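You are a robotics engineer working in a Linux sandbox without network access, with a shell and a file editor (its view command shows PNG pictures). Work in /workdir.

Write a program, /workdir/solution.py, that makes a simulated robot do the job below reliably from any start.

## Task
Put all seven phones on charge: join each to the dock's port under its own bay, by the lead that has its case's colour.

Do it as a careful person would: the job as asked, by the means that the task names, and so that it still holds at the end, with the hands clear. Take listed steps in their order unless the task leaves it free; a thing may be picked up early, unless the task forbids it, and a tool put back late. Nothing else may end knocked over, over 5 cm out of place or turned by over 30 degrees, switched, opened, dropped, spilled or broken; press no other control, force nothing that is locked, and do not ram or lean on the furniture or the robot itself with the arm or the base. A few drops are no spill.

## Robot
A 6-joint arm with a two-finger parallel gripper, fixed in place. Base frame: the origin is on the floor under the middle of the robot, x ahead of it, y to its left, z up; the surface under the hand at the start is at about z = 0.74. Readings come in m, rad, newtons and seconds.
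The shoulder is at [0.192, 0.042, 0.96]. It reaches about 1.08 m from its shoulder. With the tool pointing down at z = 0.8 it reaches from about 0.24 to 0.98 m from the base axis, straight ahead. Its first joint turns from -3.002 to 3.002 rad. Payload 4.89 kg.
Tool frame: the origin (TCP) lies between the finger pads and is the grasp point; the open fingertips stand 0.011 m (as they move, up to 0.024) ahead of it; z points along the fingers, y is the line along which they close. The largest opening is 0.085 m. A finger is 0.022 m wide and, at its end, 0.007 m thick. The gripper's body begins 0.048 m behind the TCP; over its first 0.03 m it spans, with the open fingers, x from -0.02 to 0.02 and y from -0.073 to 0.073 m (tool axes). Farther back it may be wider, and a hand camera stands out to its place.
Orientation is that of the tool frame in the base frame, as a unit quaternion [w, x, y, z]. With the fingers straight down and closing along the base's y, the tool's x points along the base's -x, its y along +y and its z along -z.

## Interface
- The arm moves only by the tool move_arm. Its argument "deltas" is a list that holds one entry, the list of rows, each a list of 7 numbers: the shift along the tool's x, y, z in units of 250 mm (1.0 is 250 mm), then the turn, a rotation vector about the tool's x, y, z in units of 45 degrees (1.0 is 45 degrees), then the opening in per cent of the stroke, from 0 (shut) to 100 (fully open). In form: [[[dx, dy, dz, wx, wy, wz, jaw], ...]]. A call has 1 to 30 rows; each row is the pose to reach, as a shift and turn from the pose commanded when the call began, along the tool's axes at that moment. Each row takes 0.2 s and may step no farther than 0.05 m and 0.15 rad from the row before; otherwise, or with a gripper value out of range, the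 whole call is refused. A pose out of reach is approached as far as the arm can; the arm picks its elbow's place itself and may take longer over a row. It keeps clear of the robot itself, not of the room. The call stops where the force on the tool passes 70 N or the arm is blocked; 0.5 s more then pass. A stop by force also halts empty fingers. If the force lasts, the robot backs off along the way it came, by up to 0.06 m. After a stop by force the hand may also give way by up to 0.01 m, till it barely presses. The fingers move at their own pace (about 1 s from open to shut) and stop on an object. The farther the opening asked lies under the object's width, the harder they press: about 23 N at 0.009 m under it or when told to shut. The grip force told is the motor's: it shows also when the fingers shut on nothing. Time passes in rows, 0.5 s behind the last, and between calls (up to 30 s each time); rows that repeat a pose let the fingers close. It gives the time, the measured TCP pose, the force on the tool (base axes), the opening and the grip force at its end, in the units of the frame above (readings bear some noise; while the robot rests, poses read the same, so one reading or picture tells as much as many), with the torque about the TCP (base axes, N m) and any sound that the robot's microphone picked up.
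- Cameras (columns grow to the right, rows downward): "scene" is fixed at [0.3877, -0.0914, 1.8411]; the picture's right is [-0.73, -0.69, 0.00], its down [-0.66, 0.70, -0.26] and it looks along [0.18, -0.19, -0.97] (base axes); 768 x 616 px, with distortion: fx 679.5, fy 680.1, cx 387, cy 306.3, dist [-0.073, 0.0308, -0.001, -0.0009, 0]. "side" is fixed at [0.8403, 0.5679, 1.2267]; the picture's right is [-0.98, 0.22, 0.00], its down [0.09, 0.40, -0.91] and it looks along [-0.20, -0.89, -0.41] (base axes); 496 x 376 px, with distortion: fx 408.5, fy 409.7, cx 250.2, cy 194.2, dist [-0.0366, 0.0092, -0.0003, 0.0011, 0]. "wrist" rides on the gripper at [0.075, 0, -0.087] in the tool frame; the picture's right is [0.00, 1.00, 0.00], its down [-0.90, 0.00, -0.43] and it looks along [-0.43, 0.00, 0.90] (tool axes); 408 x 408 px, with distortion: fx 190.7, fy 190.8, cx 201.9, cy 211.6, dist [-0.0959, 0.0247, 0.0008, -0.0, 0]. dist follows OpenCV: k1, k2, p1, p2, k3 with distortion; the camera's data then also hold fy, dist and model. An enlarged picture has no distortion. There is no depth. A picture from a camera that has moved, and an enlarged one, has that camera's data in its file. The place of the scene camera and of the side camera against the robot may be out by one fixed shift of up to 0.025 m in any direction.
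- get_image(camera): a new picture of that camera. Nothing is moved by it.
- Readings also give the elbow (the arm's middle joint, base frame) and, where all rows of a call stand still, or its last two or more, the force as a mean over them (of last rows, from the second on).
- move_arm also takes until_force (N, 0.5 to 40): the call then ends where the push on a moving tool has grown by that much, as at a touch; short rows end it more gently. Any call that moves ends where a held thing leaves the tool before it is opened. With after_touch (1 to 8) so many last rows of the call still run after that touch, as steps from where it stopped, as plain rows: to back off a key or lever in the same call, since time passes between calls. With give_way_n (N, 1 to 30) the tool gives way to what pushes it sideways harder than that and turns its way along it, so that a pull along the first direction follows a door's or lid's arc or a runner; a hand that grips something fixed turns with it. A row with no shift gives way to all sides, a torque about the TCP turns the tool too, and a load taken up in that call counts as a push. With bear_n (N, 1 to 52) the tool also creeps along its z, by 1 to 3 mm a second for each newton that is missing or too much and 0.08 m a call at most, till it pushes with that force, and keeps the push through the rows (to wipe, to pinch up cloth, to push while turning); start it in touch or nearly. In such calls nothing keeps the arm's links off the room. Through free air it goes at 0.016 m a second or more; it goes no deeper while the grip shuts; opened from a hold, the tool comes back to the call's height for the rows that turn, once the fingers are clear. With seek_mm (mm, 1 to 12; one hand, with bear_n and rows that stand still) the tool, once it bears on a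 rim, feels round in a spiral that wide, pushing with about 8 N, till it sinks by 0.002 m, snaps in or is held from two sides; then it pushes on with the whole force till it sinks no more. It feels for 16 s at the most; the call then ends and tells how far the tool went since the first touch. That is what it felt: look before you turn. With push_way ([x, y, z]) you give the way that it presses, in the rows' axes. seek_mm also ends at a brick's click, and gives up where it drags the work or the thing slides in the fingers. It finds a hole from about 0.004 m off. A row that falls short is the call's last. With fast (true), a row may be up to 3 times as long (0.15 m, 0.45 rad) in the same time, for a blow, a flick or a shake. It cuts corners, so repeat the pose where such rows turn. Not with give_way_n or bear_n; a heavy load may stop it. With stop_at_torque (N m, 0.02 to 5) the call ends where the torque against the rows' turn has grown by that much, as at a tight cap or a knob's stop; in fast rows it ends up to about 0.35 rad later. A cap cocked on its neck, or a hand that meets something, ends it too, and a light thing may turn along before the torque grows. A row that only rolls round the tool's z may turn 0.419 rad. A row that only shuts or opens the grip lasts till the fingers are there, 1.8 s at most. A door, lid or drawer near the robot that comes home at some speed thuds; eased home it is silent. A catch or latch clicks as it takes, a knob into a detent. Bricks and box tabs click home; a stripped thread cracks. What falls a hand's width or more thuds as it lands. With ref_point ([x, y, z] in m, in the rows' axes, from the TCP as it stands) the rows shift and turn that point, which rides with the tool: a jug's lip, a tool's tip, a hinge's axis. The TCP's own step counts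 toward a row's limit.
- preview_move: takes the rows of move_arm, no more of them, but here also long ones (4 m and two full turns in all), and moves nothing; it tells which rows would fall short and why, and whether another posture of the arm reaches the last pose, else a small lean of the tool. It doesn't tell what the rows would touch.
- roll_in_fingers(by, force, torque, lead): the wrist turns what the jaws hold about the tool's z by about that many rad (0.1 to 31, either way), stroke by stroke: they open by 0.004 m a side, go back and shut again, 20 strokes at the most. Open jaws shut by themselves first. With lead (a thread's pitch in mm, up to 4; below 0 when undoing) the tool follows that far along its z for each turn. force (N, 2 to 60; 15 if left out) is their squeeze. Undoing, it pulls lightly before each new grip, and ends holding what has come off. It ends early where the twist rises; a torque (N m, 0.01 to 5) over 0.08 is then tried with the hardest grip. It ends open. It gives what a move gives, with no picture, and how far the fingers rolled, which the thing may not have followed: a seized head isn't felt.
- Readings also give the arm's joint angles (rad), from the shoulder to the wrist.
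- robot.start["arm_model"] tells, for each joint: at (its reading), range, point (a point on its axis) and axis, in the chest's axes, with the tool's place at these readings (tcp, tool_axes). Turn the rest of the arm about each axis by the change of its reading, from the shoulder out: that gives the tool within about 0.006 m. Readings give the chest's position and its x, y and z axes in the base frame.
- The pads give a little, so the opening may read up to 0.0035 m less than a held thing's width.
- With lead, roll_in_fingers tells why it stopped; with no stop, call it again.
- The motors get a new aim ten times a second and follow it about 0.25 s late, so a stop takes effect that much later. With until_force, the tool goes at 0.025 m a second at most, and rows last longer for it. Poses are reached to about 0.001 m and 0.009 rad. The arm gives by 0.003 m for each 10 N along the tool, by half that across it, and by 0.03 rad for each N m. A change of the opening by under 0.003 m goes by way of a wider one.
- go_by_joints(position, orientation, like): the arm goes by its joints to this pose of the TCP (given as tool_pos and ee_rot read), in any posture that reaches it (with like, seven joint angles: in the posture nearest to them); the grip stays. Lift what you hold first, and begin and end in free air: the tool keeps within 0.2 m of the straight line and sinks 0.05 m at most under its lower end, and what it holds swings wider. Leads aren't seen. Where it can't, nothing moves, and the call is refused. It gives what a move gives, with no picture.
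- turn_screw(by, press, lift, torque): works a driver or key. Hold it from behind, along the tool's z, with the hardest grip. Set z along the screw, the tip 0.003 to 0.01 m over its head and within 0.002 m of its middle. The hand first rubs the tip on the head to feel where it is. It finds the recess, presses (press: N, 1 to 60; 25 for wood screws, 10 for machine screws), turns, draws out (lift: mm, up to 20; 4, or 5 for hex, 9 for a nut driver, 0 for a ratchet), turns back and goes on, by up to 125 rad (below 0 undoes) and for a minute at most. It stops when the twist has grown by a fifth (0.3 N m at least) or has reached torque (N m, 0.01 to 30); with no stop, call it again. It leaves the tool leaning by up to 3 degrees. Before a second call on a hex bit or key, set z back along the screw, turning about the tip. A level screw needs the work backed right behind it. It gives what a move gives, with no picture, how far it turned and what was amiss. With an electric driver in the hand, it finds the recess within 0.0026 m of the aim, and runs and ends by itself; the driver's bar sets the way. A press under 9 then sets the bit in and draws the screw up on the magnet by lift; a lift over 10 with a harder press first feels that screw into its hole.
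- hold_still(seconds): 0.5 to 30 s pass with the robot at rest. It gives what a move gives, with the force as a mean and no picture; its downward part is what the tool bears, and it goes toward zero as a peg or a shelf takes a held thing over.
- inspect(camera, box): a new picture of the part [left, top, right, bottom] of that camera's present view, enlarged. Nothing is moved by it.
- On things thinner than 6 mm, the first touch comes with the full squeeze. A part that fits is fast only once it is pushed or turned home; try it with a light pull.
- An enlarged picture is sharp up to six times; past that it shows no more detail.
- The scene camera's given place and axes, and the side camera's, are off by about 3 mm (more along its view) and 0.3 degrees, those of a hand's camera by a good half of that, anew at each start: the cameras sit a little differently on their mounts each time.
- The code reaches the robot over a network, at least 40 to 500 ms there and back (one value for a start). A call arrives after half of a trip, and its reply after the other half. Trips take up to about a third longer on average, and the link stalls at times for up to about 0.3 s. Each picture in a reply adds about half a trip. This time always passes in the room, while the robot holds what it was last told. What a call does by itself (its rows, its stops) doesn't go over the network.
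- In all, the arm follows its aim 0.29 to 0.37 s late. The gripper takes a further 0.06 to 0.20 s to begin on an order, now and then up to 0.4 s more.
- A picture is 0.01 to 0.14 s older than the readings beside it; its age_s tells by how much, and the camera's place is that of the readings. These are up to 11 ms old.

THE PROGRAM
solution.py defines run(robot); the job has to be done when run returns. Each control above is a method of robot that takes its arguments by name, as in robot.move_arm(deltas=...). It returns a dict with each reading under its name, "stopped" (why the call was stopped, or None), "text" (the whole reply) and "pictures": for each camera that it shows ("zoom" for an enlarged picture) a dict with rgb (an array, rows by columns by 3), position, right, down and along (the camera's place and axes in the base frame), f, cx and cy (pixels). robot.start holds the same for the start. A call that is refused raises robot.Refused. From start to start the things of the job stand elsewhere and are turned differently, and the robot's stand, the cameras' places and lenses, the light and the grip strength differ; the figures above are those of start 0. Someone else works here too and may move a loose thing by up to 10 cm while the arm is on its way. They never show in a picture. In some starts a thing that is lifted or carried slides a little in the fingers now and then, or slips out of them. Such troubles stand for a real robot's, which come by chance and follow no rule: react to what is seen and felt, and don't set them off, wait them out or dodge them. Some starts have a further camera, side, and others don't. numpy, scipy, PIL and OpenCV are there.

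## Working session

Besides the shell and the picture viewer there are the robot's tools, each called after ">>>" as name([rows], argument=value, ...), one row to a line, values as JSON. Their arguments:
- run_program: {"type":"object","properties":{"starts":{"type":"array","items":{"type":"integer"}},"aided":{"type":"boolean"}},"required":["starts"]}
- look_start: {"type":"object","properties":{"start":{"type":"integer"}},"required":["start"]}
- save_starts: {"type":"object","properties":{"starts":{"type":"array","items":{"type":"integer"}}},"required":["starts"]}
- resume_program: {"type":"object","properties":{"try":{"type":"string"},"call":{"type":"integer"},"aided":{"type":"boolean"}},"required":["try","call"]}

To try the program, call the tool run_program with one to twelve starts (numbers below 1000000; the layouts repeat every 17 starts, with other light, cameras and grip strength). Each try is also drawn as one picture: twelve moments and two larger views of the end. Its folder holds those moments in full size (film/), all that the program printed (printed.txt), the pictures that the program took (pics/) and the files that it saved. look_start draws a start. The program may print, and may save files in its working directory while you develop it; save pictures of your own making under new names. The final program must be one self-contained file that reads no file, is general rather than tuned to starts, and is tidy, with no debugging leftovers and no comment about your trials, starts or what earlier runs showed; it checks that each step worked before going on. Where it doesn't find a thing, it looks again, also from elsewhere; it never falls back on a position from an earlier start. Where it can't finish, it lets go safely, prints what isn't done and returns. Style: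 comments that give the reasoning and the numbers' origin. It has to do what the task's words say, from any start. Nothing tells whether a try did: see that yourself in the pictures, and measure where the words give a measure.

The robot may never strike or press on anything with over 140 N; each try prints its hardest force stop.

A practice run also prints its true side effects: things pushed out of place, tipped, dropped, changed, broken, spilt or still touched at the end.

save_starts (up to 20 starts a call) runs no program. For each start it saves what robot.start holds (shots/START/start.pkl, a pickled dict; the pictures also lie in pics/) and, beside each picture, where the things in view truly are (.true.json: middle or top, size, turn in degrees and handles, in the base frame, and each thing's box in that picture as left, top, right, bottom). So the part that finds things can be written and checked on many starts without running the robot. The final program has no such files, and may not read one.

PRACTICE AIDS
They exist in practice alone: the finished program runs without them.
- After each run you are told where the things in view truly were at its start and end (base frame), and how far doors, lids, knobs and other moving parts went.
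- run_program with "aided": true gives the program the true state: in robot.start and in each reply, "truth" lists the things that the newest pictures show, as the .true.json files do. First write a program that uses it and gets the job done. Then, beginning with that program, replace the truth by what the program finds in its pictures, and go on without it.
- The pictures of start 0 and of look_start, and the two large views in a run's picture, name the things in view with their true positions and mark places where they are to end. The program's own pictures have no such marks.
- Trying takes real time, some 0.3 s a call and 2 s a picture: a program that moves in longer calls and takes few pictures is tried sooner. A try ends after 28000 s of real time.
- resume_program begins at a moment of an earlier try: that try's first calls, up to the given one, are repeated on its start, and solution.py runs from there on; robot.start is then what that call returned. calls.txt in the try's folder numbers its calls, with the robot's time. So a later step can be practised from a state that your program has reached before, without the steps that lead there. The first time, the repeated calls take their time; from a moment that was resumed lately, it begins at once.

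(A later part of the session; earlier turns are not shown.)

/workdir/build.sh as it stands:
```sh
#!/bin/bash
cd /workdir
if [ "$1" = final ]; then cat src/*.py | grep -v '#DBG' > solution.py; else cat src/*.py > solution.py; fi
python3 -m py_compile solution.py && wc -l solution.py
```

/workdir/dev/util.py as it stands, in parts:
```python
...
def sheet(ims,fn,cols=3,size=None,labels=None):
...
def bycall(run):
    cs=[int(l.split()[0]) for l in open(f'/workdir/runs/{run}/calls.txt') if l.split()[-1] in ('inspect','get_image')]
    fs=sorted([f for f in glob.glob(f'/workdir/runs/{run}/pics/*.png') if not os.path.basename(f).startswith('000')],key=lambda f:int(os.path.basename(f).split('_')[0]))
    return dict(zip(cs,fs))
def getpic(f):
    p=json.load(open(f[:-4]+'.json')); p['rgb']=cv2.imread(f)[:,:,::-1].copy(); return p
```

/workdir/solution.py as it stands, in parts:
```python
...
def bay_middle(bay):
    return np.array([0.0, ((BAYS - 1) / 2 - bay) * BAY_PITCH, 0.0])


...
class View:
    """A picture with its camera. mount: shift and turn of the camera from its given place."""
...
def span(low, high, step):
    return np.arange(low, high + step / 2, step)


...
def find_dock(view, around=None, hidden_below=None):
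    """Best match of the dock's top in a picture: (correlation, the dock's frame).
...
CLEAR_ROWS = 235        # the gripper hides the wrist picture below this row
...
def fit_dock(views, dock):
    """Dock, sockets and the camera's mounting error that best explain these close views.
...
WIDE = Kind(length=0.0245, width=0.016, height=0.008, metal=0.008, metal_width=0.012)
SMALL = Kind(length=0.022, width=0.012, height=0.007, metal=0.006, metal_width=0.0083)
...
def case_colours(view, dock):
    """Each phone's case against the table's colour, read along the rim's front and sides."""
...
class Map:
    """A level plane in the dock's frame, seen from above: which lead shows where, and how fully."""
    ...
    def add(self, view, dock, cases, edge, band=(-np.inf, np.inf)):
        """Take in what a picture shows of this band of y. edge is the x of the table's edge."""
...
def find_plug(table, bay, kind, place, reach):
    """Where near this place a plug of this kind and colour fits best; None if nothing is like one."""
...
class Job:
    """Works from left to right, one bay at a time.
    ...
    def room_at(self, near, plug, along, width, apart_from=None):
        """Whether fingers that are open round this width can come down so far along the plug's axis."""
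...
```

```bash
cd /workdir && cat src/c_dock.py src/d_leads.py src/y_debug.py src/z_stress.py
```

```text
# ---------------------------------------------------------------- ports and sockets

def find_opening(view, dock, middle, outer, inner, shades, reach):
    """Where a framed opening in the dock's front shows: (correlation, pixel), or None.

    outer and inner are the frame's half sizes; shades are of the wall, the frame and the hole.
    """
    step, margin = 0.00015, 0.0017
    count = np.round((np.array(outer) + margin) / step).astype(int)
    y, z = np.meshgrid(*[np.arange(-n, n + 1) * step for n in count], indexing="ij")

    def box(half):
        return np.clip((half[0] - abs(y)) / step + 0.5, 0, 1) * np.clip((half[1] - abs(z)) / step + 0.5, 0, 1)

    wall, rim, hole = shades
    pattern = blur((wall + (rim - wall) * box(outer) + (hole - rim) * box(inner)).astype(np.float32), 2.5)
    extra = int(reach / step)
    y, z = np.meshgrid(*[np.arange(-n - extra, n + extra + 1) * step for n in count], indexing="ij")
    front, seen = view.sample(dock.out(middle + np.stack([0 * y, y, z], -1)), view.rgb.max(-1))
    match = cv2.matchTemplate(front, pattern, cv2.TM_CCOEFF_NORMED)
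    i, j = np.unravel_index(match.argmax(), match.shape)
    whole = seen[i:i + pattern.shape[0], j:j + pattern.shape[1]].all()
    if not whole or min(i, j) == 0 or max(i, j) == 2 * extra or match[i, j] < 0.6:
        return None

    def peak(a, b, c):
        return 0.5 * (a - c) / min(a - 2 * b + c, -1e-9)

    offset = np.array([0, i - extra + peak(*match[i - 1:i + 2, j]), j - extra + peak(*match[i, j - 1:j + 2])])
    return match[i, j], view.project(dock.out(middle + step * offset))


PORT_LOOK = dict(outer=(0.0075, 0.0035), inner=(0.0068, 0.0028), shades=(0.15, 1.0, 0.0))
SOCKET_LOOK = dict(outer=(0.0056, 0.0027), inner=(0.0048, 0.0019), shades=(1.0, 0.7, 0.0))


def fit_dock(views, dock):
    """Dock, sockets and the camera's mounting error that best explain these close views.

    The views look from different sides, so a camera that sits off its given place (by some 2 mm
    and 0.2 degrees) would see the same port in different places. Returns None if too little shows.
    """
    guess, mount = dock, np.zeros(6)
    sockets = np.array([bay_middle(b) + SOCKET_AT for b in range(BAYS)])
    nominal = sockets.copy()

    def unpack(x):
        return (Frame.level(guess.p + x[:3], guess.yaw + x[3]), x[4:10],
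                nominal + x[10:13] + x[13:].reshape(BAYS, 3))

    # known beforehand: the dock's place roughly and its height by touch; its turn; the mount;
    # the phones together; each phone in its bay
    spread = np.r_[0.02, 0.02, 0.0001, 0.05, [0.002] * 3, [0.004] * 3,
                   [0.002] * 3, [0.001, 0.001, 0.0002] * BAYS]
    x = np.zeros(len(spread))
    for reach in (0.011, 0.003):
        sightings = []
        for view in views:
            view.remount(mount)
            for bay in range(BAYS):
                for is_port, place, look in ((True, bay_middle(bay) + PORT_AT, PORT_LOOK),
                                             (False, sockets[bay], SOCKET_LOOK)):
                    uv = view.project(dock.out(place))
                    if (uv > 0).all() and (uv < view.rgb.shape[0]).all():
                        found = find_opening(view, dock, place, reach=reach, **look)
                        if found:
                            sightings.append((view, bay, is_port, found[1]))
        if len(sightings) < 12:
            return None

        def misses(x):
            dock, mount, sockets = unpack(x)
            for view in views:
                view.remount(mount)
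            return np.array([view.project(dock.out(bay_middle(bay) + PORT_AT if is_port else sockets[bay])) - uv
                             for view, bay, is_port, uv in sightings])

        for loss in ("soft_l1", "cauchy"):
            x = least_squares(lambda x: np.r_[misses(x).ravel() / 0.4, x / spread], x,
                              x_scale=spread, loss=loss, f_scale=2.0).x
        dock, mount, sockets = unpack(x)
    good = np.linalg.norm(misses(x), axis=1) < 1.5
    note('fit', len(good), good.sum(), np.sqrt((misses(x)[good] ** 2).mean()).round(2), mount * 1000, (sockets - nominal).mean(0) * 1000)  #DBG
    # Both end bays must show: otherwise the fit could be a whole bay off.
    seen = {bay for (_, bay, is_port, _), ok in zip(sightings, good) if ok and not is_port}
    if good.sum() < 12 or not {0, BAYS - 1} <= seen:
        return None
    return dock, mount, sockets


# ---------------------------------------------------------------- leads on the table

class Kind:
    """A plug's sizes, measured in enlarged pictures; places are from the body's middle."""

    def __init__(self, length, width, height, metal, metal_width):
        self.length, self.width, self.height = length, width, height
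        self.metal, self.metal_width = metal, metal_width
        self.tip = length / 2 + metal
        self.grip = length / 2 - 0.0055 - PAD_HALF      # the fingers stay 5.5 mm short of the dock


WIDE = Kind(length=0.0245, width=0.016, height=0.008, metal=0.008, metal_width=0.012)
SMALL = Kind(length=0.022, width=0.012, height=0.007, metal=0.006, metal_width=0.0083)
WIDE.name, SMALL.name = 'wide', 'small'  #DBG
CABLE_RADIUS = 0.0018
LEAD_LENGTH = 0.38      # cable and both bodies
TRACE_STEP = 0.004
TABLE, HIDDEN = -1, -2  # labels in a map; a lead has the number of its bay


def table_colour(colours):
    """The bare table is the commonest colour on it; it gives the light's cast and strength."""
    colours = colours.reshape(-1, 3)
    for share in (60, 80):
        off = np.linalg.norm(colours - np.median(colours, 0), axis=1)
        colours = colours[off <= np.percentile(off, share)]
    return np.maximum(np.median(colours, 0), 1)


def chroma(ratio):
    """Hue and its strength as a complex number, from a colour divided by the table's."""
    return ratio @ np.exp(2j * np.pi / 3 * np.arange(3)).astype(np.complex64)


def case_colours(view, dock):
    """Each phone's case against the table's colour, read along the rim's front and sides."""
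    table, seen = view.sample(dock.out(grid(span(-0.2, -0.04, 0.004), span(-0.3, 0.3, 0.004), 0)))
    table = table_colour(table[seen])
    inset = PHONE_HALF - PHONE_RIM / 2
    rim = np.vstack([grid([SOCKET_AT[0] + PHONE_RIM / 2], span(-0.025, 0.025, 0.001), DOCK_HEIGHT)[0],
                     grid(span(0.015, 0.05, 0.001), [-inset, inset], DOCK_HEIGHT).reshape(-1, 3)])
    # the rim is only two pixels wide here, so it is sought where the outline is brightest
    offsets = grid(span(-0.006, 0.006, 0.001), span(-0.006, 0.006, 0.001), 0).reshape(-1, 1, 3)
    outlines = [view.sample(dock.out(rim + offsets + bay_middle(bay)))[0] for bay in range(BAYS)]
    return np.array([np.median(colours[colours.max(-1).mean(1).argmax()], 0) for colours in outlines]) / table


def behind_dock(eye, points):
    """Which points the dock hides from an eye, all in the dock's frame."""
    low = np.array([-0.005, -DOCK_HALF - 0.003, -1])
    high = np.array([DOCK_DEPTH, DOCK_HALF + 0.003, DOCK_HEIGHT + 0.002])
    way = eye - points + 1e-9
    a, b = (low - points) / way, (high - points) / way
    return np.maximum(np.minimum(a, b).max(-1), 0) < np.maximum(a, b).min(-1)


class Map:
    """A level plane in the dock's frame, seen from above: which lead shows where, and how fully."""

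    def __init__(self, low, high, step, height=0.005):
        self.low, self.step = np.array(low[:2], float), step
        self.points = grid(span(low[0], high[0], step), span(low[1], high[1], step), height)
        shape = self.points.shape[:2]
        self.label, self.cover = np.full(shape, HIDDEN), np.zeros(shape, np.float32)
        self.shade = np.zeros(shape, np.float32)

    def part(self, band):
        return np.s_[:, slice(*np.searchsorted(self.points[0, :, 1], band))]

    def forget(self, band):
        self.label[self.part(band)] = HIDDEN

    def add(self, view, dock, cases, edge, band=(-np.inf, np.inf)):
        """Take in what a picture shows of this band of y. edge is the x of the table's edge."""
        part = self.part(band)
        points = self.points[part]
        rgb, seen = view.sample(dock.out(points))
        seen &= ~behind_dock(dock.into(view.camera.p), points)
        down = view.camera.into(dock.out(points))
        seen &= down[..., 1] < 0.13 * down[..., 2]       # lower down are the fingers
        on_table = seen & (points[..., 0] > edge)
        if on_table.sum() < 100:
            return
        table = table_colour(rgb[on_table][::7])
        ratio = rgb / table
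        hue, case_hue = chroma(ratio), chroma(cases)
        # Shadows and the table's grain: the median over 6 cm, which no plug fills.
        coarse = max(1, int(0.004 / self.step))
        bare = on_table & (points[..., 0] > edge + 0.004) & (abs(hue) < 0.2)
        unknown = ndimage.binary_dilation(~bare[::coarse, ::coarse])        # with the cables' shadows
        nearest = ndimage.distance_transform_edt(unknown, return_distances=False, return_indices=True)
        level = ratio.mean(-1)[::coarse, ::coarse][tuple(nearest)]
        level = cv2.medianBlur(np.clip(level * 100, 0, 255).astype(np.uint8), 15) / np.float32(100)
        level = np.maximum(cv2.resize(level, seen.shape[::-1]), 0.75)
        bright = ratio.mean(-1) / level
        # A coloured lead is known by its hue, which shade and blurred edges leave alone;
        # a case with no hue to speak of is known by being brighter than the table.
        plain = abs(case_hue) < 0.2 * cases.mean(-1)
        apart = abs(np.angle(hue[..., None] * case_hue.conj()))
        apart[..., plain] = np.pi
        label = apart.argmin(-1)

        def narrow(amount):
            """Drop what is broader than a plug, or past the edge than a cable: glare, or the floor."""
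            amount = np.maximum(amount * seen, 0).astype(np.float32)
            return np.where(on_table, *[cv2.morphologyEx(amount, cv2.MORPH_TOPHAT, np.ones((n, n), np.uint8))
                                        for n in (int(0.03 / self.step) | 1, int(0.008 / self.step) | 1)])

        cover = narrow(abs(hue) / level) / abs(case_hue)[label] * (apart.min(-1) < 0.6)
        # Pictures clip at 255: white then reads less than it is, and in glare it can't be told at all.
        glare = level * table.mean() > 238
        for bay in np.flatnonzero(plain):
            pale = narrow(np.where(rgb.mean(-1) > 248, 1, (bright - 1) / (cases[bay].mean() - 1)))
            pale *= (abs(hue) < 0.28 * ratio.mean(-1)) & ~glare
            label[pale > cover] = bay
            cover = np.maximum(cover, pale)
        label[cover < 0.4] = TABLE
        self.shade[part][seen] = np.log(ratio.mean(-1) + 0.1)[seen]
        seen &= ~(glare & (label == TABLE))
        self.label[part][seen], self.cover[part][seen] = label[seen], np.minimum(cover, 1)[seen]

    def front_edge(self):
        """The x of the table's edge: the sharpest change of shade that runs all along the dock."""
        xs, shade = self.points[:, 0, 0], blur(self.shade, 1)
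        seen = ndimage.binary_erosion(self.shade != 0, iterations=3)
        change = np.ma.median(np.ma.array(abs(np.gradient(shade, axis=0)), mask=~seen), axis=1).filled(0)
        return xs[(change * (xs < -0.2) * (seen.sum(1) > 100)).argmax()]

    def at(self, image, points, order=1, outside=0.0):
        index = (np.asarray(points)[..., :2] - self.low) / self.step
        return ndimage.map_coordinates(image, np.moveaxis(index, -1, 0), order=order, cval=outside)

    def evidence(self, bay):
        """1 where this lead shows, -1 on bare table, and about 0 where it may lie hidden."""
        own = np.where(self.label == bay, np.clip(4 * self.cover - 1.8, -0.2, 1), -0.3)
        return np.where(self.label == TABLE, -1.0, own).astype(np.float32)


class Plug:
    """A plug lying on the table; frame is at its body's middle, x toward the tip."""

    def __init__(self, bay, kind, place, yaw, score):
        self.bay, self.kind, self.score = bay, kind, score
        self.frame = Frame.level([place[0], place[1], kind.height / 2], yaw)
        self.landing = 0.0      # how far ahead of their grip the fingers find room to come down


def plug_pattern(kind, step):
    """Points round a plug and weights that sum to 1 where the evidence is as a plug would give."""
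    x, y = [a.ravel() for a in np.meshgrid(span(-0.026, 0.018, step), span(-0.013, 0.013, step))]
    outside = np.maximum(abs(x) - kind.length / 2, abs(y) - kind.width / 2 - 0.0002)
    tail = x < -kind.length / 2
    # the metal mirrors whatever is near, often the body, so it doesn't count
    metal = (x > 0) & (abs(y) < kind.metal_width / 2 + 0.0005)
    weights = (0.45 * share(outside < 0) + 0.2 * share(tail & (abs(y) < CABLE_RADIUS))
               - 0.35 * share((outside > 0) & (outside < 0.004) & ~metal & ~(tail & (abs(y) < 0.003))))
    used = weights != 0
    return np.stack([x, y], -1)[used], weights[used]


def share(mask):
    return mask / mask.sum()


def find_plug(table, bay, kind, place, reach):
    """Where near this place a plug of this kind and colour fits best; None if nothing is like one."""
    evidence = blur(table.evidence(bay), 0.0005 / table.step)
    solid = blur((table.label == bay).astype(np.float32), 0.004 / table.step) > 0.5
    solid &= np.linalg.norm((table.points - place)[..., :2], axis=-1) < reach
    stride = round(0.002 / table.step)
    middles = table.points[::stride, ::stride][solid[::stride, ::stride]][:, :2]
    if not len(middles):
        return None

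    def scores(pattern, places, yaw):
        points, weights = pattern
        points = places[..., None, :] + points @ turn(yaw * UP)[:2, :2].T
        return table.at(evidence, points, outside=-0.3) @ weights

    rough, fine = plug_pattern(kind, 0.002), plug_pattern(kind, 0.0005)
    yaws = np.radians(np.arange(0, 360, 12))
    rough_scores = np.array([scores(rough, middles, yaw) for yaw in yaws])
    plugs = []
    while len(plugs) < 3 and rough_scores.max() > 0.3:
        a, k = np.unravel_index(rough_scores.argmax(), rough_scores.shape)
        first = np.r_[middles[k], yaws[a]]
        simplex = first + np.vstack([np.zeros(3), np.diag([0.001, 0.001, 0.08])])
        fit = minimize(lambda q: -scores(fine, q[:2], q[2]), first, method="Nelder-Mead",
                       options=dict(initial_simplex=simplex, xatol=1e-3, fatol=2e-4))
        plugs.append(Plug(bay, kind, fit.x[:2], fit.x[2], -fit.fun))
        rough_scores[:, np.linalg.norm(middles - middles[k], axis=1) < 0.011] = -1
    return max(plugs, key=lambda plug: plug.score, default=None)


def trace_cable(table, evidence, start, yaw, behind=None):
    """Follow a lead from a point, also across places where others hide it: (score, points)."""
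    bends = np.radians(span(-24, 24, 6))     # the tightest loops have a radius of 1 cm
    paths = np.array(start, float)[None, None] if behind is None else behind[None]
    first = paths.shape[1]
    yaws, sums = np.array([yaw]), np.zeros(1)
    best = (0.0, paths[0])
    for count in range(first, int(1.08 * LEAD_LENGTH / TRACE_STEP)):
        new_yaws = (yaws[:, None] + bends).ravel()
        parent = np.repeat(np.arange(len(yaws)), len(bends))
        ends = paths[parent, -1] + TRACE_STEP * np.stack([np.cos(new_yaws), np.sin(new_yaws)], -1)
        gain = table.at(evidence, ends, outside=-0.3) - 2.5 * np.tile(bends, len(yaws)) ** 2
        if count > 10:      # never back along the part already followed
            gain -= 1.1 * (abs(paths[parent, :-10] - ends[:, None]).max(-1).min(1) < 0.0025)
        new_sums = sums[parent] + gain
        order = np.argsort(-new_sums)
        # keep the best of each cluster of like endings, so that real alternatives survive
        cells = np.round(ends[order] / 0.001) @ [1e6, 1e3] + np.round(new_yaws[order] / 0.2)
        kept = order[np.sort(np.unique(cells, return_index=True)[1])[:30]]
        paths = np.concatenate([paths[parent[kept]], ends[kept, None]], 1)
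        yaws, sums = new_yaws[kept], new_sums[kept]
        if sums[0] > best[0]:
            best = (sums[0], paths[0])
        if sums[0] < best[0] - 9:
            break
    return best


class Lead:
    """A lead as the map shows it: its path from plug to plug, a point every millimetre."""

    def __init__(self, table, bay, points):
        self.bay = bay
        along = np.arange(len(points)) * TRACE_STEP
        fine = span(0, along[-1], 0.001)
        self.path = ndimage.gaussian_filter1d(np.stack([np.interp(fine, along, c) for c in points.T], -1),
                                              2, axis=0, mode="nearest")
        self.whole = abs(along[-1] - LEAD_LENGTH) < 0.03
        self.labels = table.at(table.label, self.path, order=0, outside=HIDDEN)
        # The path is to start at the wide plug. That fills 0.78 of a 6 mm blur, the small one 0.64
        # and a cable 0.24; what other leads hide counts half.
        own, leads = [blur(mask.astype(np.float32), 0.006 / table.step)
                      for mask in (table.label == bay, table.label >= 0)]
        filled = own / (1 - 0.5 * (leads - own))
        ends = [table.at(filled, end).max() for end in (self.path[:20], self.path[-20:])]
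        if ends[0] < ends[1]:
            self.path, self.labels = self.path[::-1], self.labels[::-1]
        # of a trace that breaks off, the lead's middle may lie beyond the end
        self.broken = not self.whole and (min(ends) < 0.52 or len(fine) < 250)
        self.middle = round(500 * LEAD_LENGTH) if self.broken else len(fine) // 2

    def end(self, kind):
        """Roughly where this plug lies."""
        path = self.path if kind is WIDE else self.path[::-1]
        way = path[8] - path[min(45, len(path) - 1)]
        return Plug(self.bay, kind, path[11], np.arctan2(way[1], way[0]), 0.0)

    @property
    def sides(self):
        """The range of y that it takes up."""
        return self.path[:, 1].min(), self.path[:, 1].max()

    def under(self, other):
        """How surely the other lead would come along if this one were lifted by its middle.

        It counts the millimetres that the other hides. Those near the middle count most: farther
        out the other slides off, which decides between two leads that each lie once on top.
        """
        hidden = np.flatnonzero((cdist(self.path, other.path).min(1) < 0.004) & (self.labels == other.bay))
        return (0.3 + 2 * np.exp(-abs(hidden - self.middle) / 40)).sum() * (len(hidden) > 1)

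    def standing(self):
        """Where its bend may stand on edge: (place, heading of the cable), or None.

        From above such a bend is a hairpin; it ends the trace, or shows under half its width.
        """
        if self.broken:
            i = max(len(self.path) - 21, 0)
            return self.path[i], self.yaw_at(i)
        near = np.arange(self.middle - 65, self.middle + 16)
        widths = np.linalg.norm(self.path[near] - self.path[near + 50], axis=1)
        i = near[widths.argmin()]
        return ((self.path[i] + self.path[i + 50]) / 2, self.yaw_at(i)) if widths.min() < 0.019 else None

    def yaw_at(self, i):
        way = self.path[min(i + 8, len(self.path) - 1)] - self.path[max(i - 8, 0)]
        return np.arctan2(way[1], way[0])

    def centred(self, i):
        """The middle of the curved piece that the finger pads would cover at this point."""
        return (self.path[i] + self.path[[max(i - 11, 0), min(i + 11, len(self.path) - 1)]].mean(0)) / 2


def find_lead(table, bay, edge):
    """The longest cable of this colour, followed both ways from places where it shows well."""
    own = (table.label == bay).astype(np.float32)
    evidence = blur(table.evidence(bay), 0.0008 / table.step)
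    # a cable fills about a third of the wider blur; plugs and glare fill more, specks less
    wide = blur(own, 0.004 / table.step)
    cable = (evidence > 0.6) & (wide > 0.25) & (wide < 0.5)
    seeds = table.points[cable & (table.points[..., 0] > edge + 0.02)][:, :2]
    yaws = np.radians(np.arange(0, 180, 6))
    lines = span(-0.012, 0.012, 0.002)[:, None, None] * np.stack([np.cos(yaws), np.sin(yaws)], -1)
    seeds = seeds[::max(1, len(seeds) // 300)]
    straight = table.at(evidence, seeds[:, None, None] + lines).mean(1)
    best = (8.0, None)
    for _ in range(4):
        if not len(seeds) or straight.max() < 0.5:
            break
        k, a = np.unravel_index(straight.argmax(), straight.shape)
        score, half = trace_cable(table, evidence, seeds[k], yaws[a])
        more, path = trace_cable(table, evidence, None, yaws[a] + np.pi, half[::-1])
        score += more + 15 * sum(table.at(wide, end).max() > 0.6 for end in (path[:6], path[-6:]))
        if score > best[0]:
            best = (score, path)
        straight[np.linalg.norm(seeds[:, None] - path, axis=-1).min(1) < 0.012] = -1
    return None if best[1] is None else Lead(table, bay, best[1])


def stands_out(top, bay, kind, mouth):
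    """By how much a plug at this opening falls short of being home; None if there is no plug.

    top is a map of the plane of the plug's upper face. Only the body's back half is matched,
    since the dock may hide its front.
    """
    points, weights = plug_pattern(kind, 0.0005)
    back = points[:, 0] < 0.003
    offsets = grid(span(-0.011, 0.004, 0.0002), span(-0.002, 0.002, 0.0004), 0)[..., :2]
    places = mouth[:2] - [kind.length / 2, 0] + offsets[:, :, None] + points[back]
    evidence = blur(top.evidence(bay), 0.0005 / top.step)
    scores = top.at(evidence, places) @ weights[back] / abs(weights[back]).sum()
    best = np.unravel_index(scores.argmax(), scores.shape)
    note('  seat', bay, kind.name, round(scores.max(), 2), offsets[best] * 1000)  #DBG
    # A seated plug scores about 0.9, a drooping one over 0.7, one on the table below mostly under 0.6.
    # Home, the body lies 1.3 mm into the opening's frame.
    return 0.0013 - offsets[best][0] if scores.max() > 0.65 else None


def roll_of(view, frame, kind):
    """By how much a held plug is rolled about its axis, from the frame that it should have.

    The ends of its upper face stay sharp in a mean across the face only if the roll is the true one.
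    """
    half = kind.width / 2 - 0.0025      # short of the rounded edges
    reach = kind.length / 2 + 0.004     # past the body's ends, but short of the opening's level frame
    face = grid(span(-reach, reach, 0.0002), span(-half, half, 0.0002), kind.height / 2)
    shade, rolls = np.log(view.rgb + 10), np.radians(span(-46, 46, 2))
    means = [view.sample(frame.out(face @ turn([roll, 0, 0]).T), shade)[0].mean(1) for roll in rolls]
    return rolls[(np.diff(means, axis=1) ** 2).sum((1, 2)).argmax()]
PAL=np.array([[0,170,0],[255,140,0],[150,60,220],[255,255,255],[230,0,0],[40,90,255],[240,220,0],[30,30,30],[110,110,110]],np.uint8)  #DBG
def keep(m,plugs=(),lines=(),k=1,name='map'):  #DBG
    im=cv2.resize(PAL[m.label],None,fx=k,fy=k,interpolation=cv2.INTER_NEAREST)  #DBG
    def px(P): return np.round((((np.asarray(P)[...,:2]-m.low)/m.step+.5)*k-.5)[...,::-1]*16).astype(np.int32)  #DBG
    for p in plugs:  #DBG
        L,W=p.kind.length/2,p.kind.width/2  #DBG
        cv2.polylines(im,[px(p.frame.out([[-L,-W,0],[L,-W,0],[p.kind.tip,0,0],[L,W,0],[-L,W,0]]))],True,(0,255,255) if p.kind is WIDE else (255,0,255),1,cv2.LINE_AA,4)  #DBG
    for l in lines: cv2.polylines(im,[px(l)],False,(0,0,0),1,cv2.LINE_AA,4)  #DBG
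    cv2.imwrite('%s_%03d.png'%(name,STATE['calls']),im[::-1,::-1,::-1])  #DBG
def stress(job): pass  #DBG
```

```bash
cd /workdir && ls runs/034/ && ls runs/034/*274*/ | head -20 && ls runs/034/*274*/pics | grep png | tr '\n' ' ' | head -c 3000; cat dev/sh.py; cat dev/replay.py; cat dev/util.py; cat dev/ends.py
```

```text
#!/usr/bin/env python3
# usage: sh.py cols size run:call,call+n run:call ...
import sys; sys.path[:0]=['/workdir/dev']
from util import *
cols,size=int(sys.argv[1]),int(sys.argv[2]); ims=[];lb=[]
for a in sys.argv[3:]:
    r,cs=a.split(':'); B=bycall(r); ns=np.array(list(B))
    for c in cs.split(','):
        n=1
        if '+' in c: c,n=c.split('+'); n=int(n)
        k=int(np.argmax(ns>=int(c))) if (ns>=int(c)).any() else len(ns)-1
        for j in range(k,min(k+n,len(ns))):
            ims.append(cv2.imread(B[ns[j]])[:,:,::-1]); lb.append(f'{r.split("start")[1]}:{ns[j]}')
sheet(ims,'s',cols,(size,size),lb)
# helpers to replay a run's survey pictures offline
import sys,time,pickle,os,re; sys.path[:0]=['/workdir/dev','/workdir']
from util import *
os.chdir('/tmp')
from solution import *
def setup(r):
    log=open(f'/workdir/runs/{r}/log.txt').read().split('\n')
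    l=[x for x in log if ' dock [' in x][0]; c0=int(l[1:l.index(']')])
    v=[float(x) for x in re.findall(r'-?\d+\.\d*',l)]
    dock=Frame.level(np.array(v[:3])/1000,np.radians(v[3]))
    B=bycall(r); cs=list(B)
    cases=case_colours(View(getpic(B[cs[1]])),dock)
    surveys={}
    for c in cs:
        if c>c0:
            p=json.load(open(B[c][:-4]+'.json'))
            if dock.into(np.array(p['position']))[2]>0.33: surveys[c]=B[c]
    return dock,cases,surveys,B
import numpy as np, cv2, pickle, json
def load_start(i): return pickle.load(open(f'/workdir/shots/{i}/start.pkl','rb'))
def axes(p): return np.array([p['right'],p['down'],p['along']],float)
def project(p,P):
    P=np.asarray(P,float); q=(P-np.array(p['position']))@axes(p).T
    x=q[...,0]/q[...,2]; y=q[...,1]/q[...,2]
    d=p.get('dist')
    if d is not None:
        k1,k2,p1,p2,k3=d; r2=x*x+y*y; s=1+k1*r2+k2*r2*r2+k3*r2**3
        x,y=x*s+2*p1*x*y+p2*(r2+2*x*x), y*s+p1*(r2+2*y*y)+2*p2*x*y
    return np.stack([p['f']*x+p['cx'],p.get('fy',p['f'])*y+p['cy']],-1)
def ray(p,uv):
    uv=np.asarray(uv,float).reshape(-1,1,2)
    K=np.array([[p['f'],0,p['cx']],[0,p.get('fy',p['f']),p['cy']],[0,0,1]])
    d=p.get('dist'); d=np.zeros(5) if d is None else np.array(d,float)
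    n=cv2.undistortPoints(uv,K,d).reshape(-1,2)
    return np.c_[n,np.ones(len(n))]@axes(p)
def onz(p,uv,z):
    r=ray(p,uv); c=np.array(p['position']); return c+r*((z-c[2])/r[:,2])[:,None]
def tri(obs):
    A=np.zeros((3,3));b=np.zeros(3)
    for p,uv in obs:
        r=ray(p,uv)[0]; r/=np.linalg.norm(r); M=np.eye(3)-np.outer(r,r); A+=M; b+=M@np.array(p['position'])
    return np.linalg.solve(A,b)
import glob,os
def pic(run,name):
    fs=glob.glob(f'/workdir/runs/{run}*/**/{name}.pkl',recursive=True)
    o=pickle.load(open(fs[0],'rb')); p=list(o['pictures'].values())[0]; p['o']=o; return p
def sheet(ims,fn,cols=3,size=None,labels=None):
    ims=[cv2.resize(i,size,interpolation=cv2.INTER_CUBIC) if size else i.copy() for i in ims]
    H=max(i.shape[0] for i in ims); W=max(i.shape[1] for i in ims)
    rows=-(-len(ims)//cols); S=np.zeros((rows*H,cols*W,3),np.uint8)
    for k,i in enumerate(ims):
        i=np.ascontiguousarray(i if i.ndim==3 else np.dstack([i]*3))
        if labels: cv2.putText(i,str(labels[k]),(4,16),0,0.55,(255,255,0),1)
        S[k//cols*H:k//cols*H+i.shape[0],k%cols*W:k%cols*W+i.shape[1]]=i
    cv2.imwrite('/workdir/v/'+fn+'.png',S[:,:,::-1])
def pics(run,kinds=('wrist','zoom')):
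    out=[]
    for f in sorted(glob.glob(f'/workdir/runs/{run}/pics/*.png'),key=lambda f:int(os.path.basename(f).split('_')[0])):
        if os.path.basename(f)[:-4].split('_')[1] in kinds:
            p=json.load(open(f[:-4]+'.json')); p['rgb']=cv2.imread(f)[:,:,::-1].copy(); p['name']=os.path.basename(f)[:-4]; out.append(p)
    return out
def bycall(run):
    cs=[int(l.split()[0]) for l in open(f'/workdir/runs/{run}/calls.txt') if l.split()[-1] in ('inspect','get_image')]
    fs=sorted([f for f in glob.glob(f'/workdir/runs/{run}/pics/*.png') if not os.path.basename(f).startswith('000')],key=lambda f:int(os.path.basename(f).split('_')[0]))
    return dict(zip(cs,fs))
def getpic(f):
    p=json.load(open(f[:-4]+'.json')); p['rgb']=cv2.imread(f)[:,:,::-1].copy(); return p
import sys,glob; sys.path.insert(0,'/workdir/dev')
from util import *
runs=sorted(glob.glob('/workdir/runs/%s_start*'%sys.argv[1]))
ims=[cv2.imread(sorted(glob.glob(r+'/film/*.png'))[-1])[:,:,::-1] for r in runs]
print(ims[0].shape, sorted(glob.glob(runs[0]+'/film/*')))
sheet(ims,'s',4,(480,384),[r.split('start')[-1] for r in runs])ls: cannot access 'runs/034/': No such file or directory
```

```bash
cd /workdir && ls runs | tail -14; python3 dev/sh.py 4 400 034_start274:180+12
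```

```text
033_start270
033_start271
034_start272
034_start273
034_start274
034_start275
034_start276
034_start277
034_start278
034_start279
034_start280
034_start281
034_start282
034_start283
```

View /workdir/v/s.png

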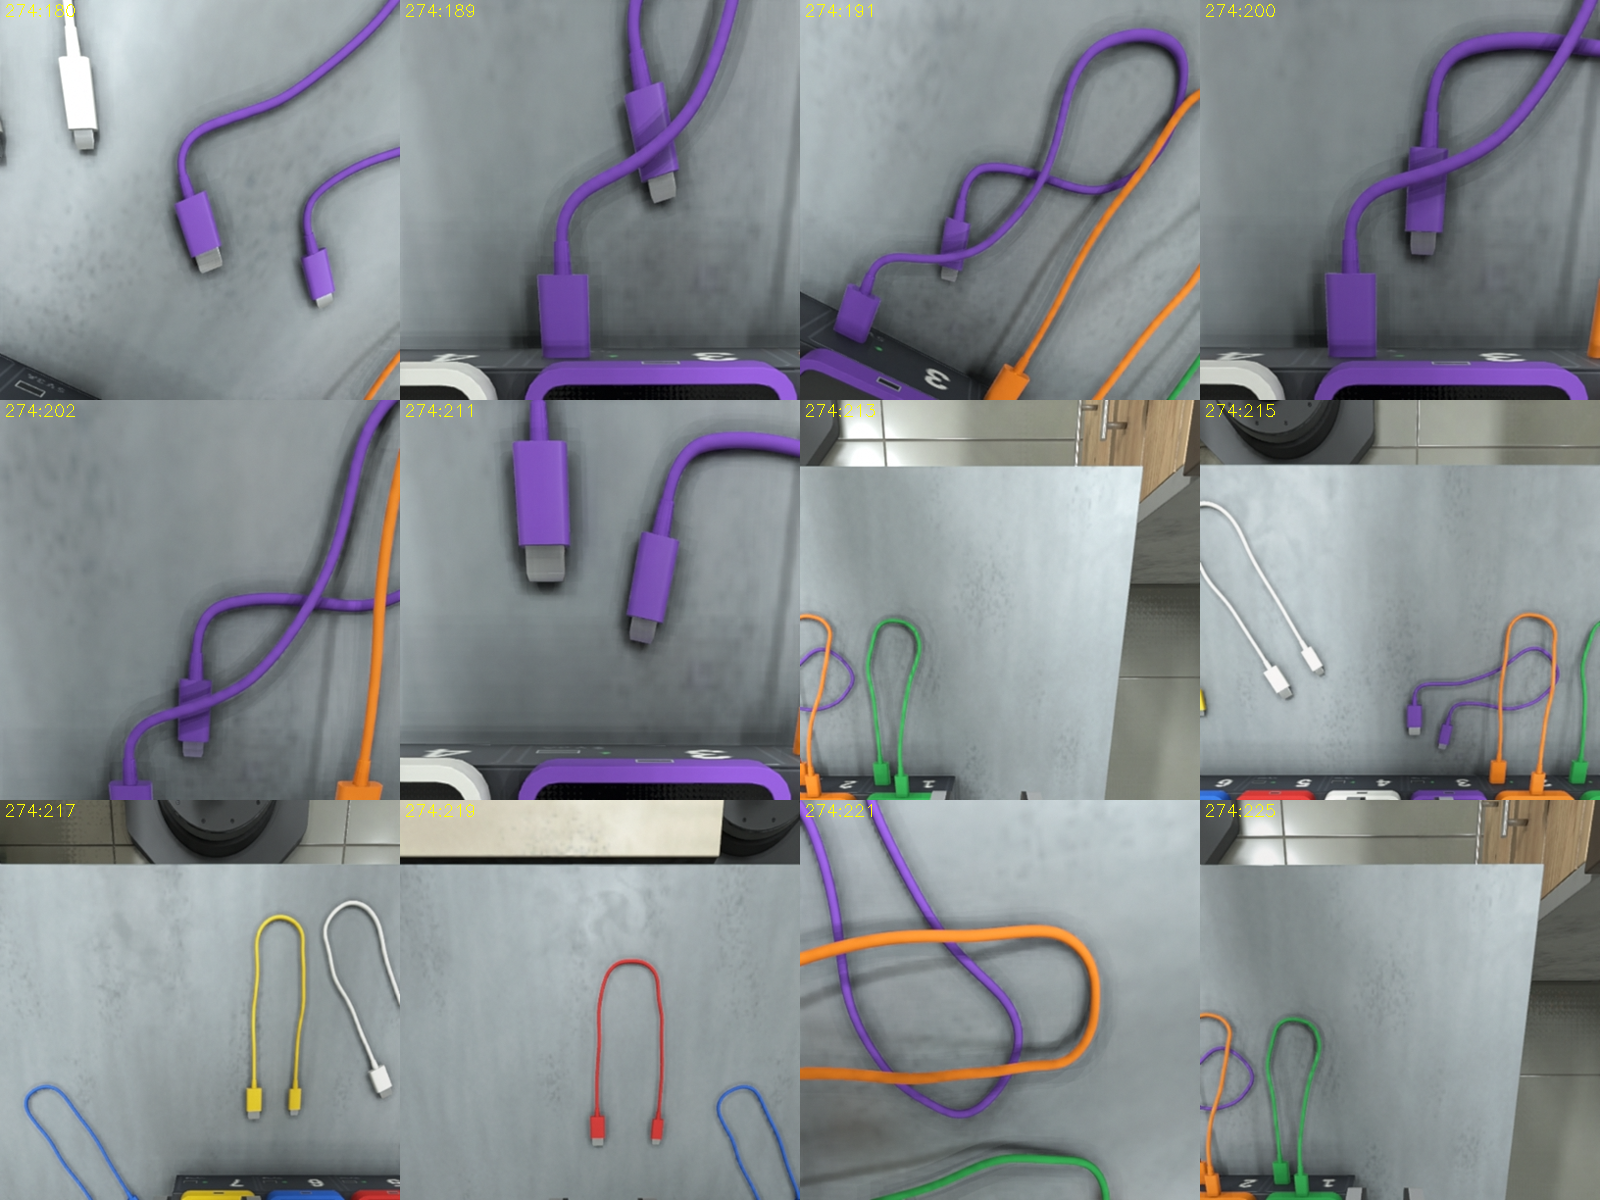

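```bash
cd /workdir && cat > dev/surv.py <<'EOF'
import sys; sys.path[:0]=['/workdir/dev']
from util import *
r=sys.argv[1]; lo,hi=int(sys.argv[2]),int(sys.argv[3])
B=bycall(r); ims=[];lb=[]
for c,f in B.items():
    if lo<=c<=hi:
        p=json.load(open(f[:-4]+'.json'))
        if p['position'][2]>1.06: ims.append(cv2.imread(f)[:,:,::-1]); lb.append(c)
sheet(ims,'s',6,(320,320),lb)
EOF
python3 dev/surv.py 034_start274 0 180
```

```text
(no output)
```

View /workdir/v/s.png

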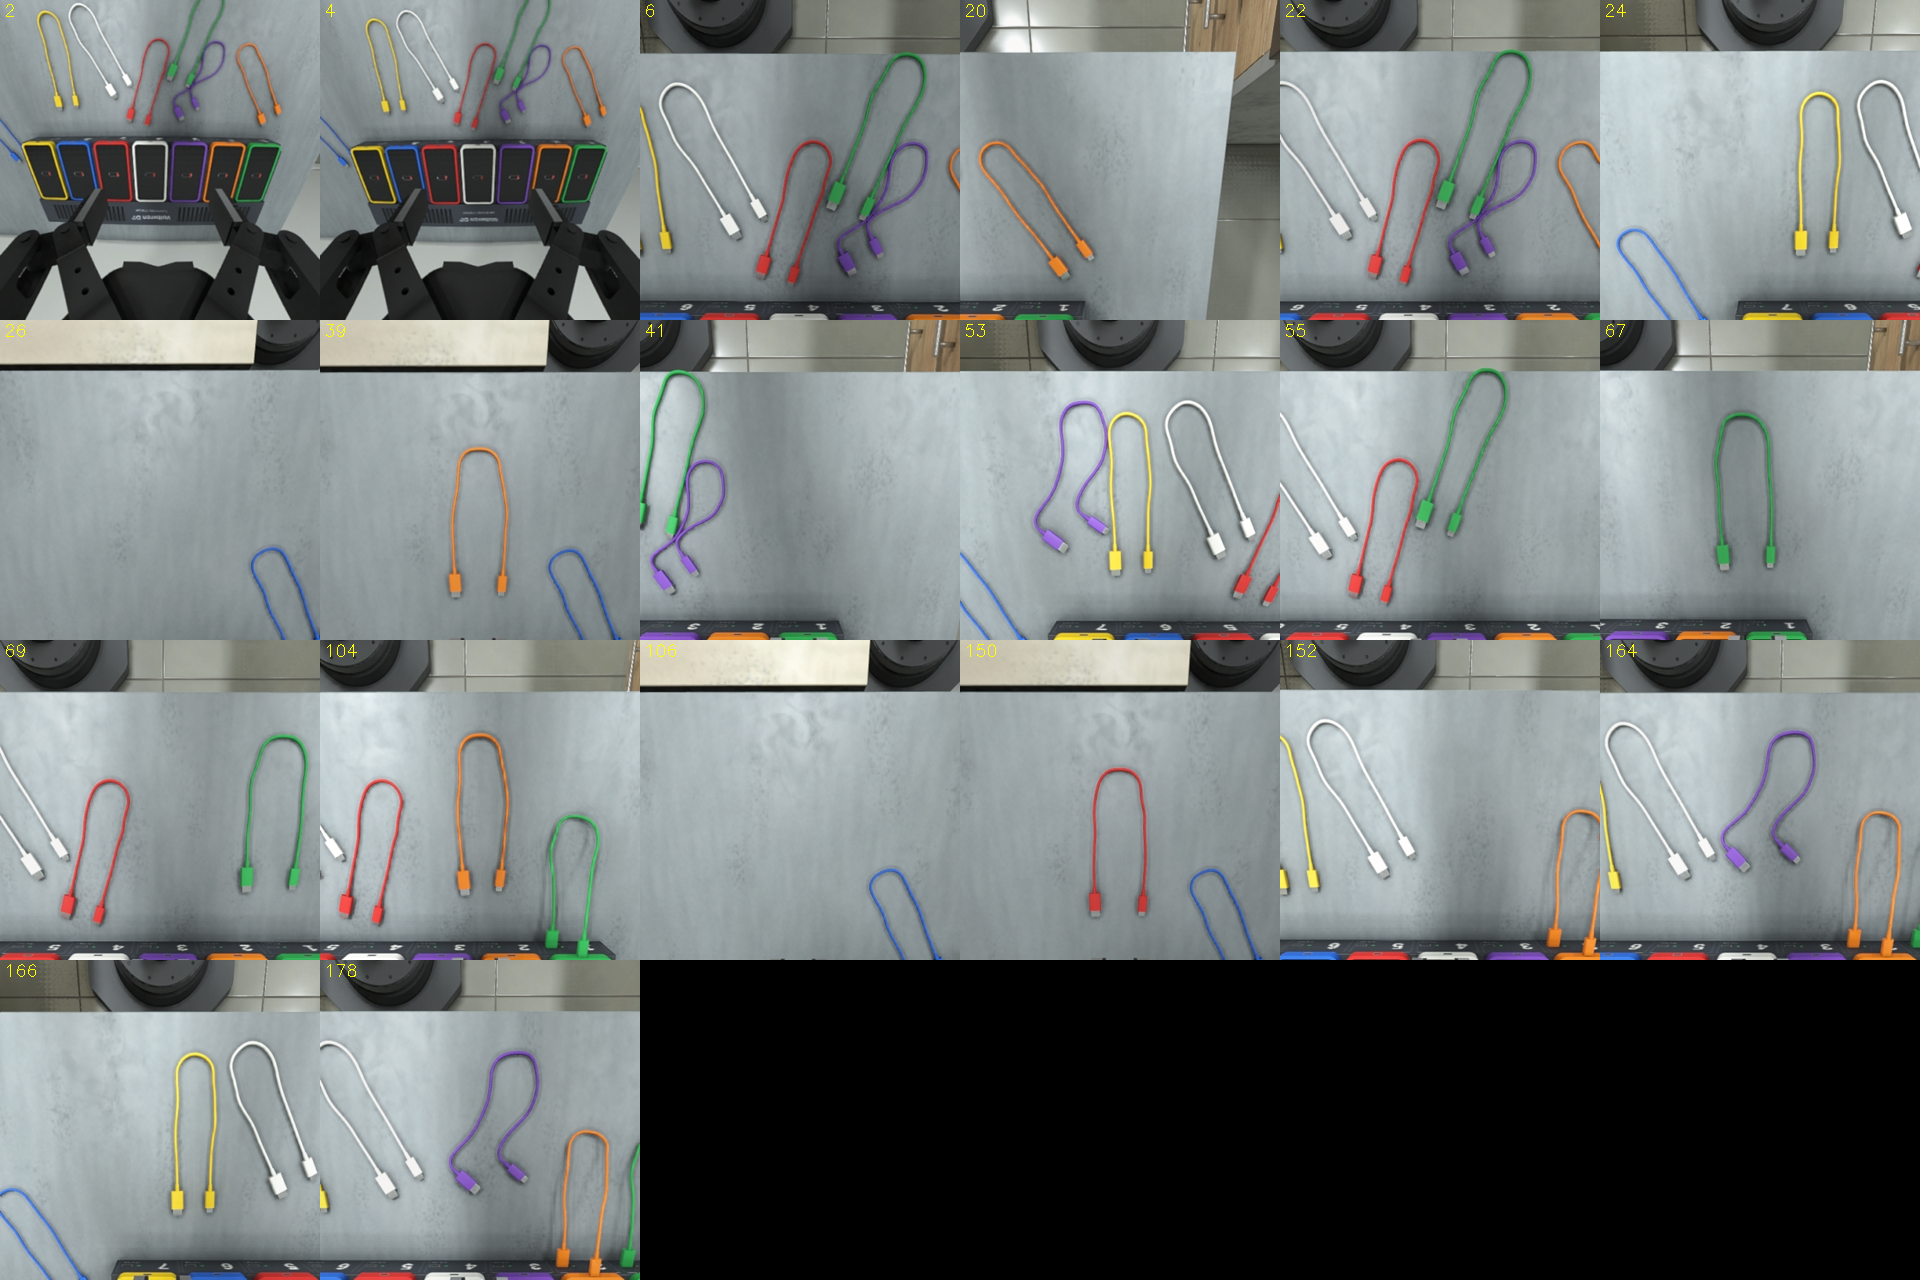

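```bash
cd /workdir && ./build.sh && cat >> dev/replay.py <<'EOF'
def setup2(r):
    B=bycall(r); cs=list(B)
    d=find_dock(View(getpic(B[cs[0]])),None,CLEAR_ROWS+10)[1]
    v=View(getpic(B[cs[1]])); d=find_dock(v,d,CLEAR_ROWS+10)[1]
    cases=case_colours(v,d)
    d.p[2]=0.739
    dock,mount,sockets=fit_dock([View(getpic(B[c])) for c in cs[3:8]],d)
    return dock,mount,sockets,cases,B
EOF
cat > dev/t274.py <<'EOF'
import sys; sys.path[:0]=['/workdir/dev']
from replay import *
import solution
solution.note=lambda *a: print(*a)
dock,mount,sockets,cases,B=setup2('034_start274')
print(dock.p,np.degrees(dock.yaw))
job=Job.__new__(Job); job.dock=dock; job.sockets=sockets; job.cases=cases; job.seated=[{WIDE:0,SMALL:0},{WIDE:0,SMALL:0},{WIDE:0}]+[{} for _ in range(4)]
for c in (191,202):
    place=np.array([-0.06,bay_middle(2)[1],0])
    near=Map(place-0.08,place+0.08,0.0004); near.add(View(getpic(B[c]),mount),dock,cases,-0.35)
    plug=find_plug(near,2,SMALL,place,0.045)
    other=find_plug(near,2,WIDE,plug.frame.p,0.006)
    print(c,plug.score,other and other.score,plug.frame.p*1000,np.degrees(plug.frame.yaw))
    print(job.room_at(near,plug,SMALL.grip,SMALL.width,apart_from=2))
    for landing in sorted(span(-0.032,0.044,0.004),key=abs):
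        if job.room_at(near,plug,SMALL.grip+landing,SMALL.width): print('landing',landing); break
EOF
python3 dev/t274.py; sed -n 186,214p runs/034_start274/calls.txt
```

```text
1562 solution.py
fit 20 20 0.18 [-0.4  -0.97 -0.7   0.35  1.82 -0.35] [-0.01  0.01  0.04]
[ 0.7  -0.35  0.74] -45.00415705165242
191 0.8283933577544713 0.6951842491931038 [-61.66  86.55   3.5 ] 14.510060538446199
True
  room -6 0.125
  room -10 0.118
  room -1 0.213
  room -14 0.082
  room 3 0.267
  room 6 0.287
  room -18 0.037
  room -22 0.01
landing -0.016
202 0.8312864079909812 0.7034958719475515 [-46.34  82.65   3.5 ] -2.724608488221219
False
  room -6 0.195
  room -10 0.147
  room -1 0.197
  room -14 0.1
  room 3 0.173
  room 6 0.118
  room -18 0.088
  room -22 0.038
  room 10 0.097
  room -26 0.063
  room 15 0.067
  room -30 0.078
  room 19 0.022
  room 22 0.033
  room -34 0.078
  room -38 0.078
  room 27 0.038
  room 31 0.038
  room 35 0.038
  room 38 0.038
186 525.3 s move_arm
187 526.8 s move_arm
188 528.7 s move_arm
189 529.0 s inspect
190 532.0 s move_arm
191 532.3 s inspect
192 534.8 s move_arm
193 540.1 s move_arm
194 541.4 s move_arm
195 544.0 s move_arm
196 546.3 s move_arm
197 548.5 s move_arm
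198 550.0 s move_arm
199 552.5 s move_arm
200 552.7 s inspect
201 555.0 s move_arm
202 555.3 s inspect
203 557.4 s move_arm
204 562.0 s move_arm
205 564.1 s move_arm
206 567.5 s move_arm
207 571.4 s move_arm
208 573.0 s move_arm
209 574.5 s move_arm
210 577.0 s move_arm
211 577.2 s inspect
212 580.8 s move_arm
213 581.0 s inspect
214 584.2 s move_arm
```

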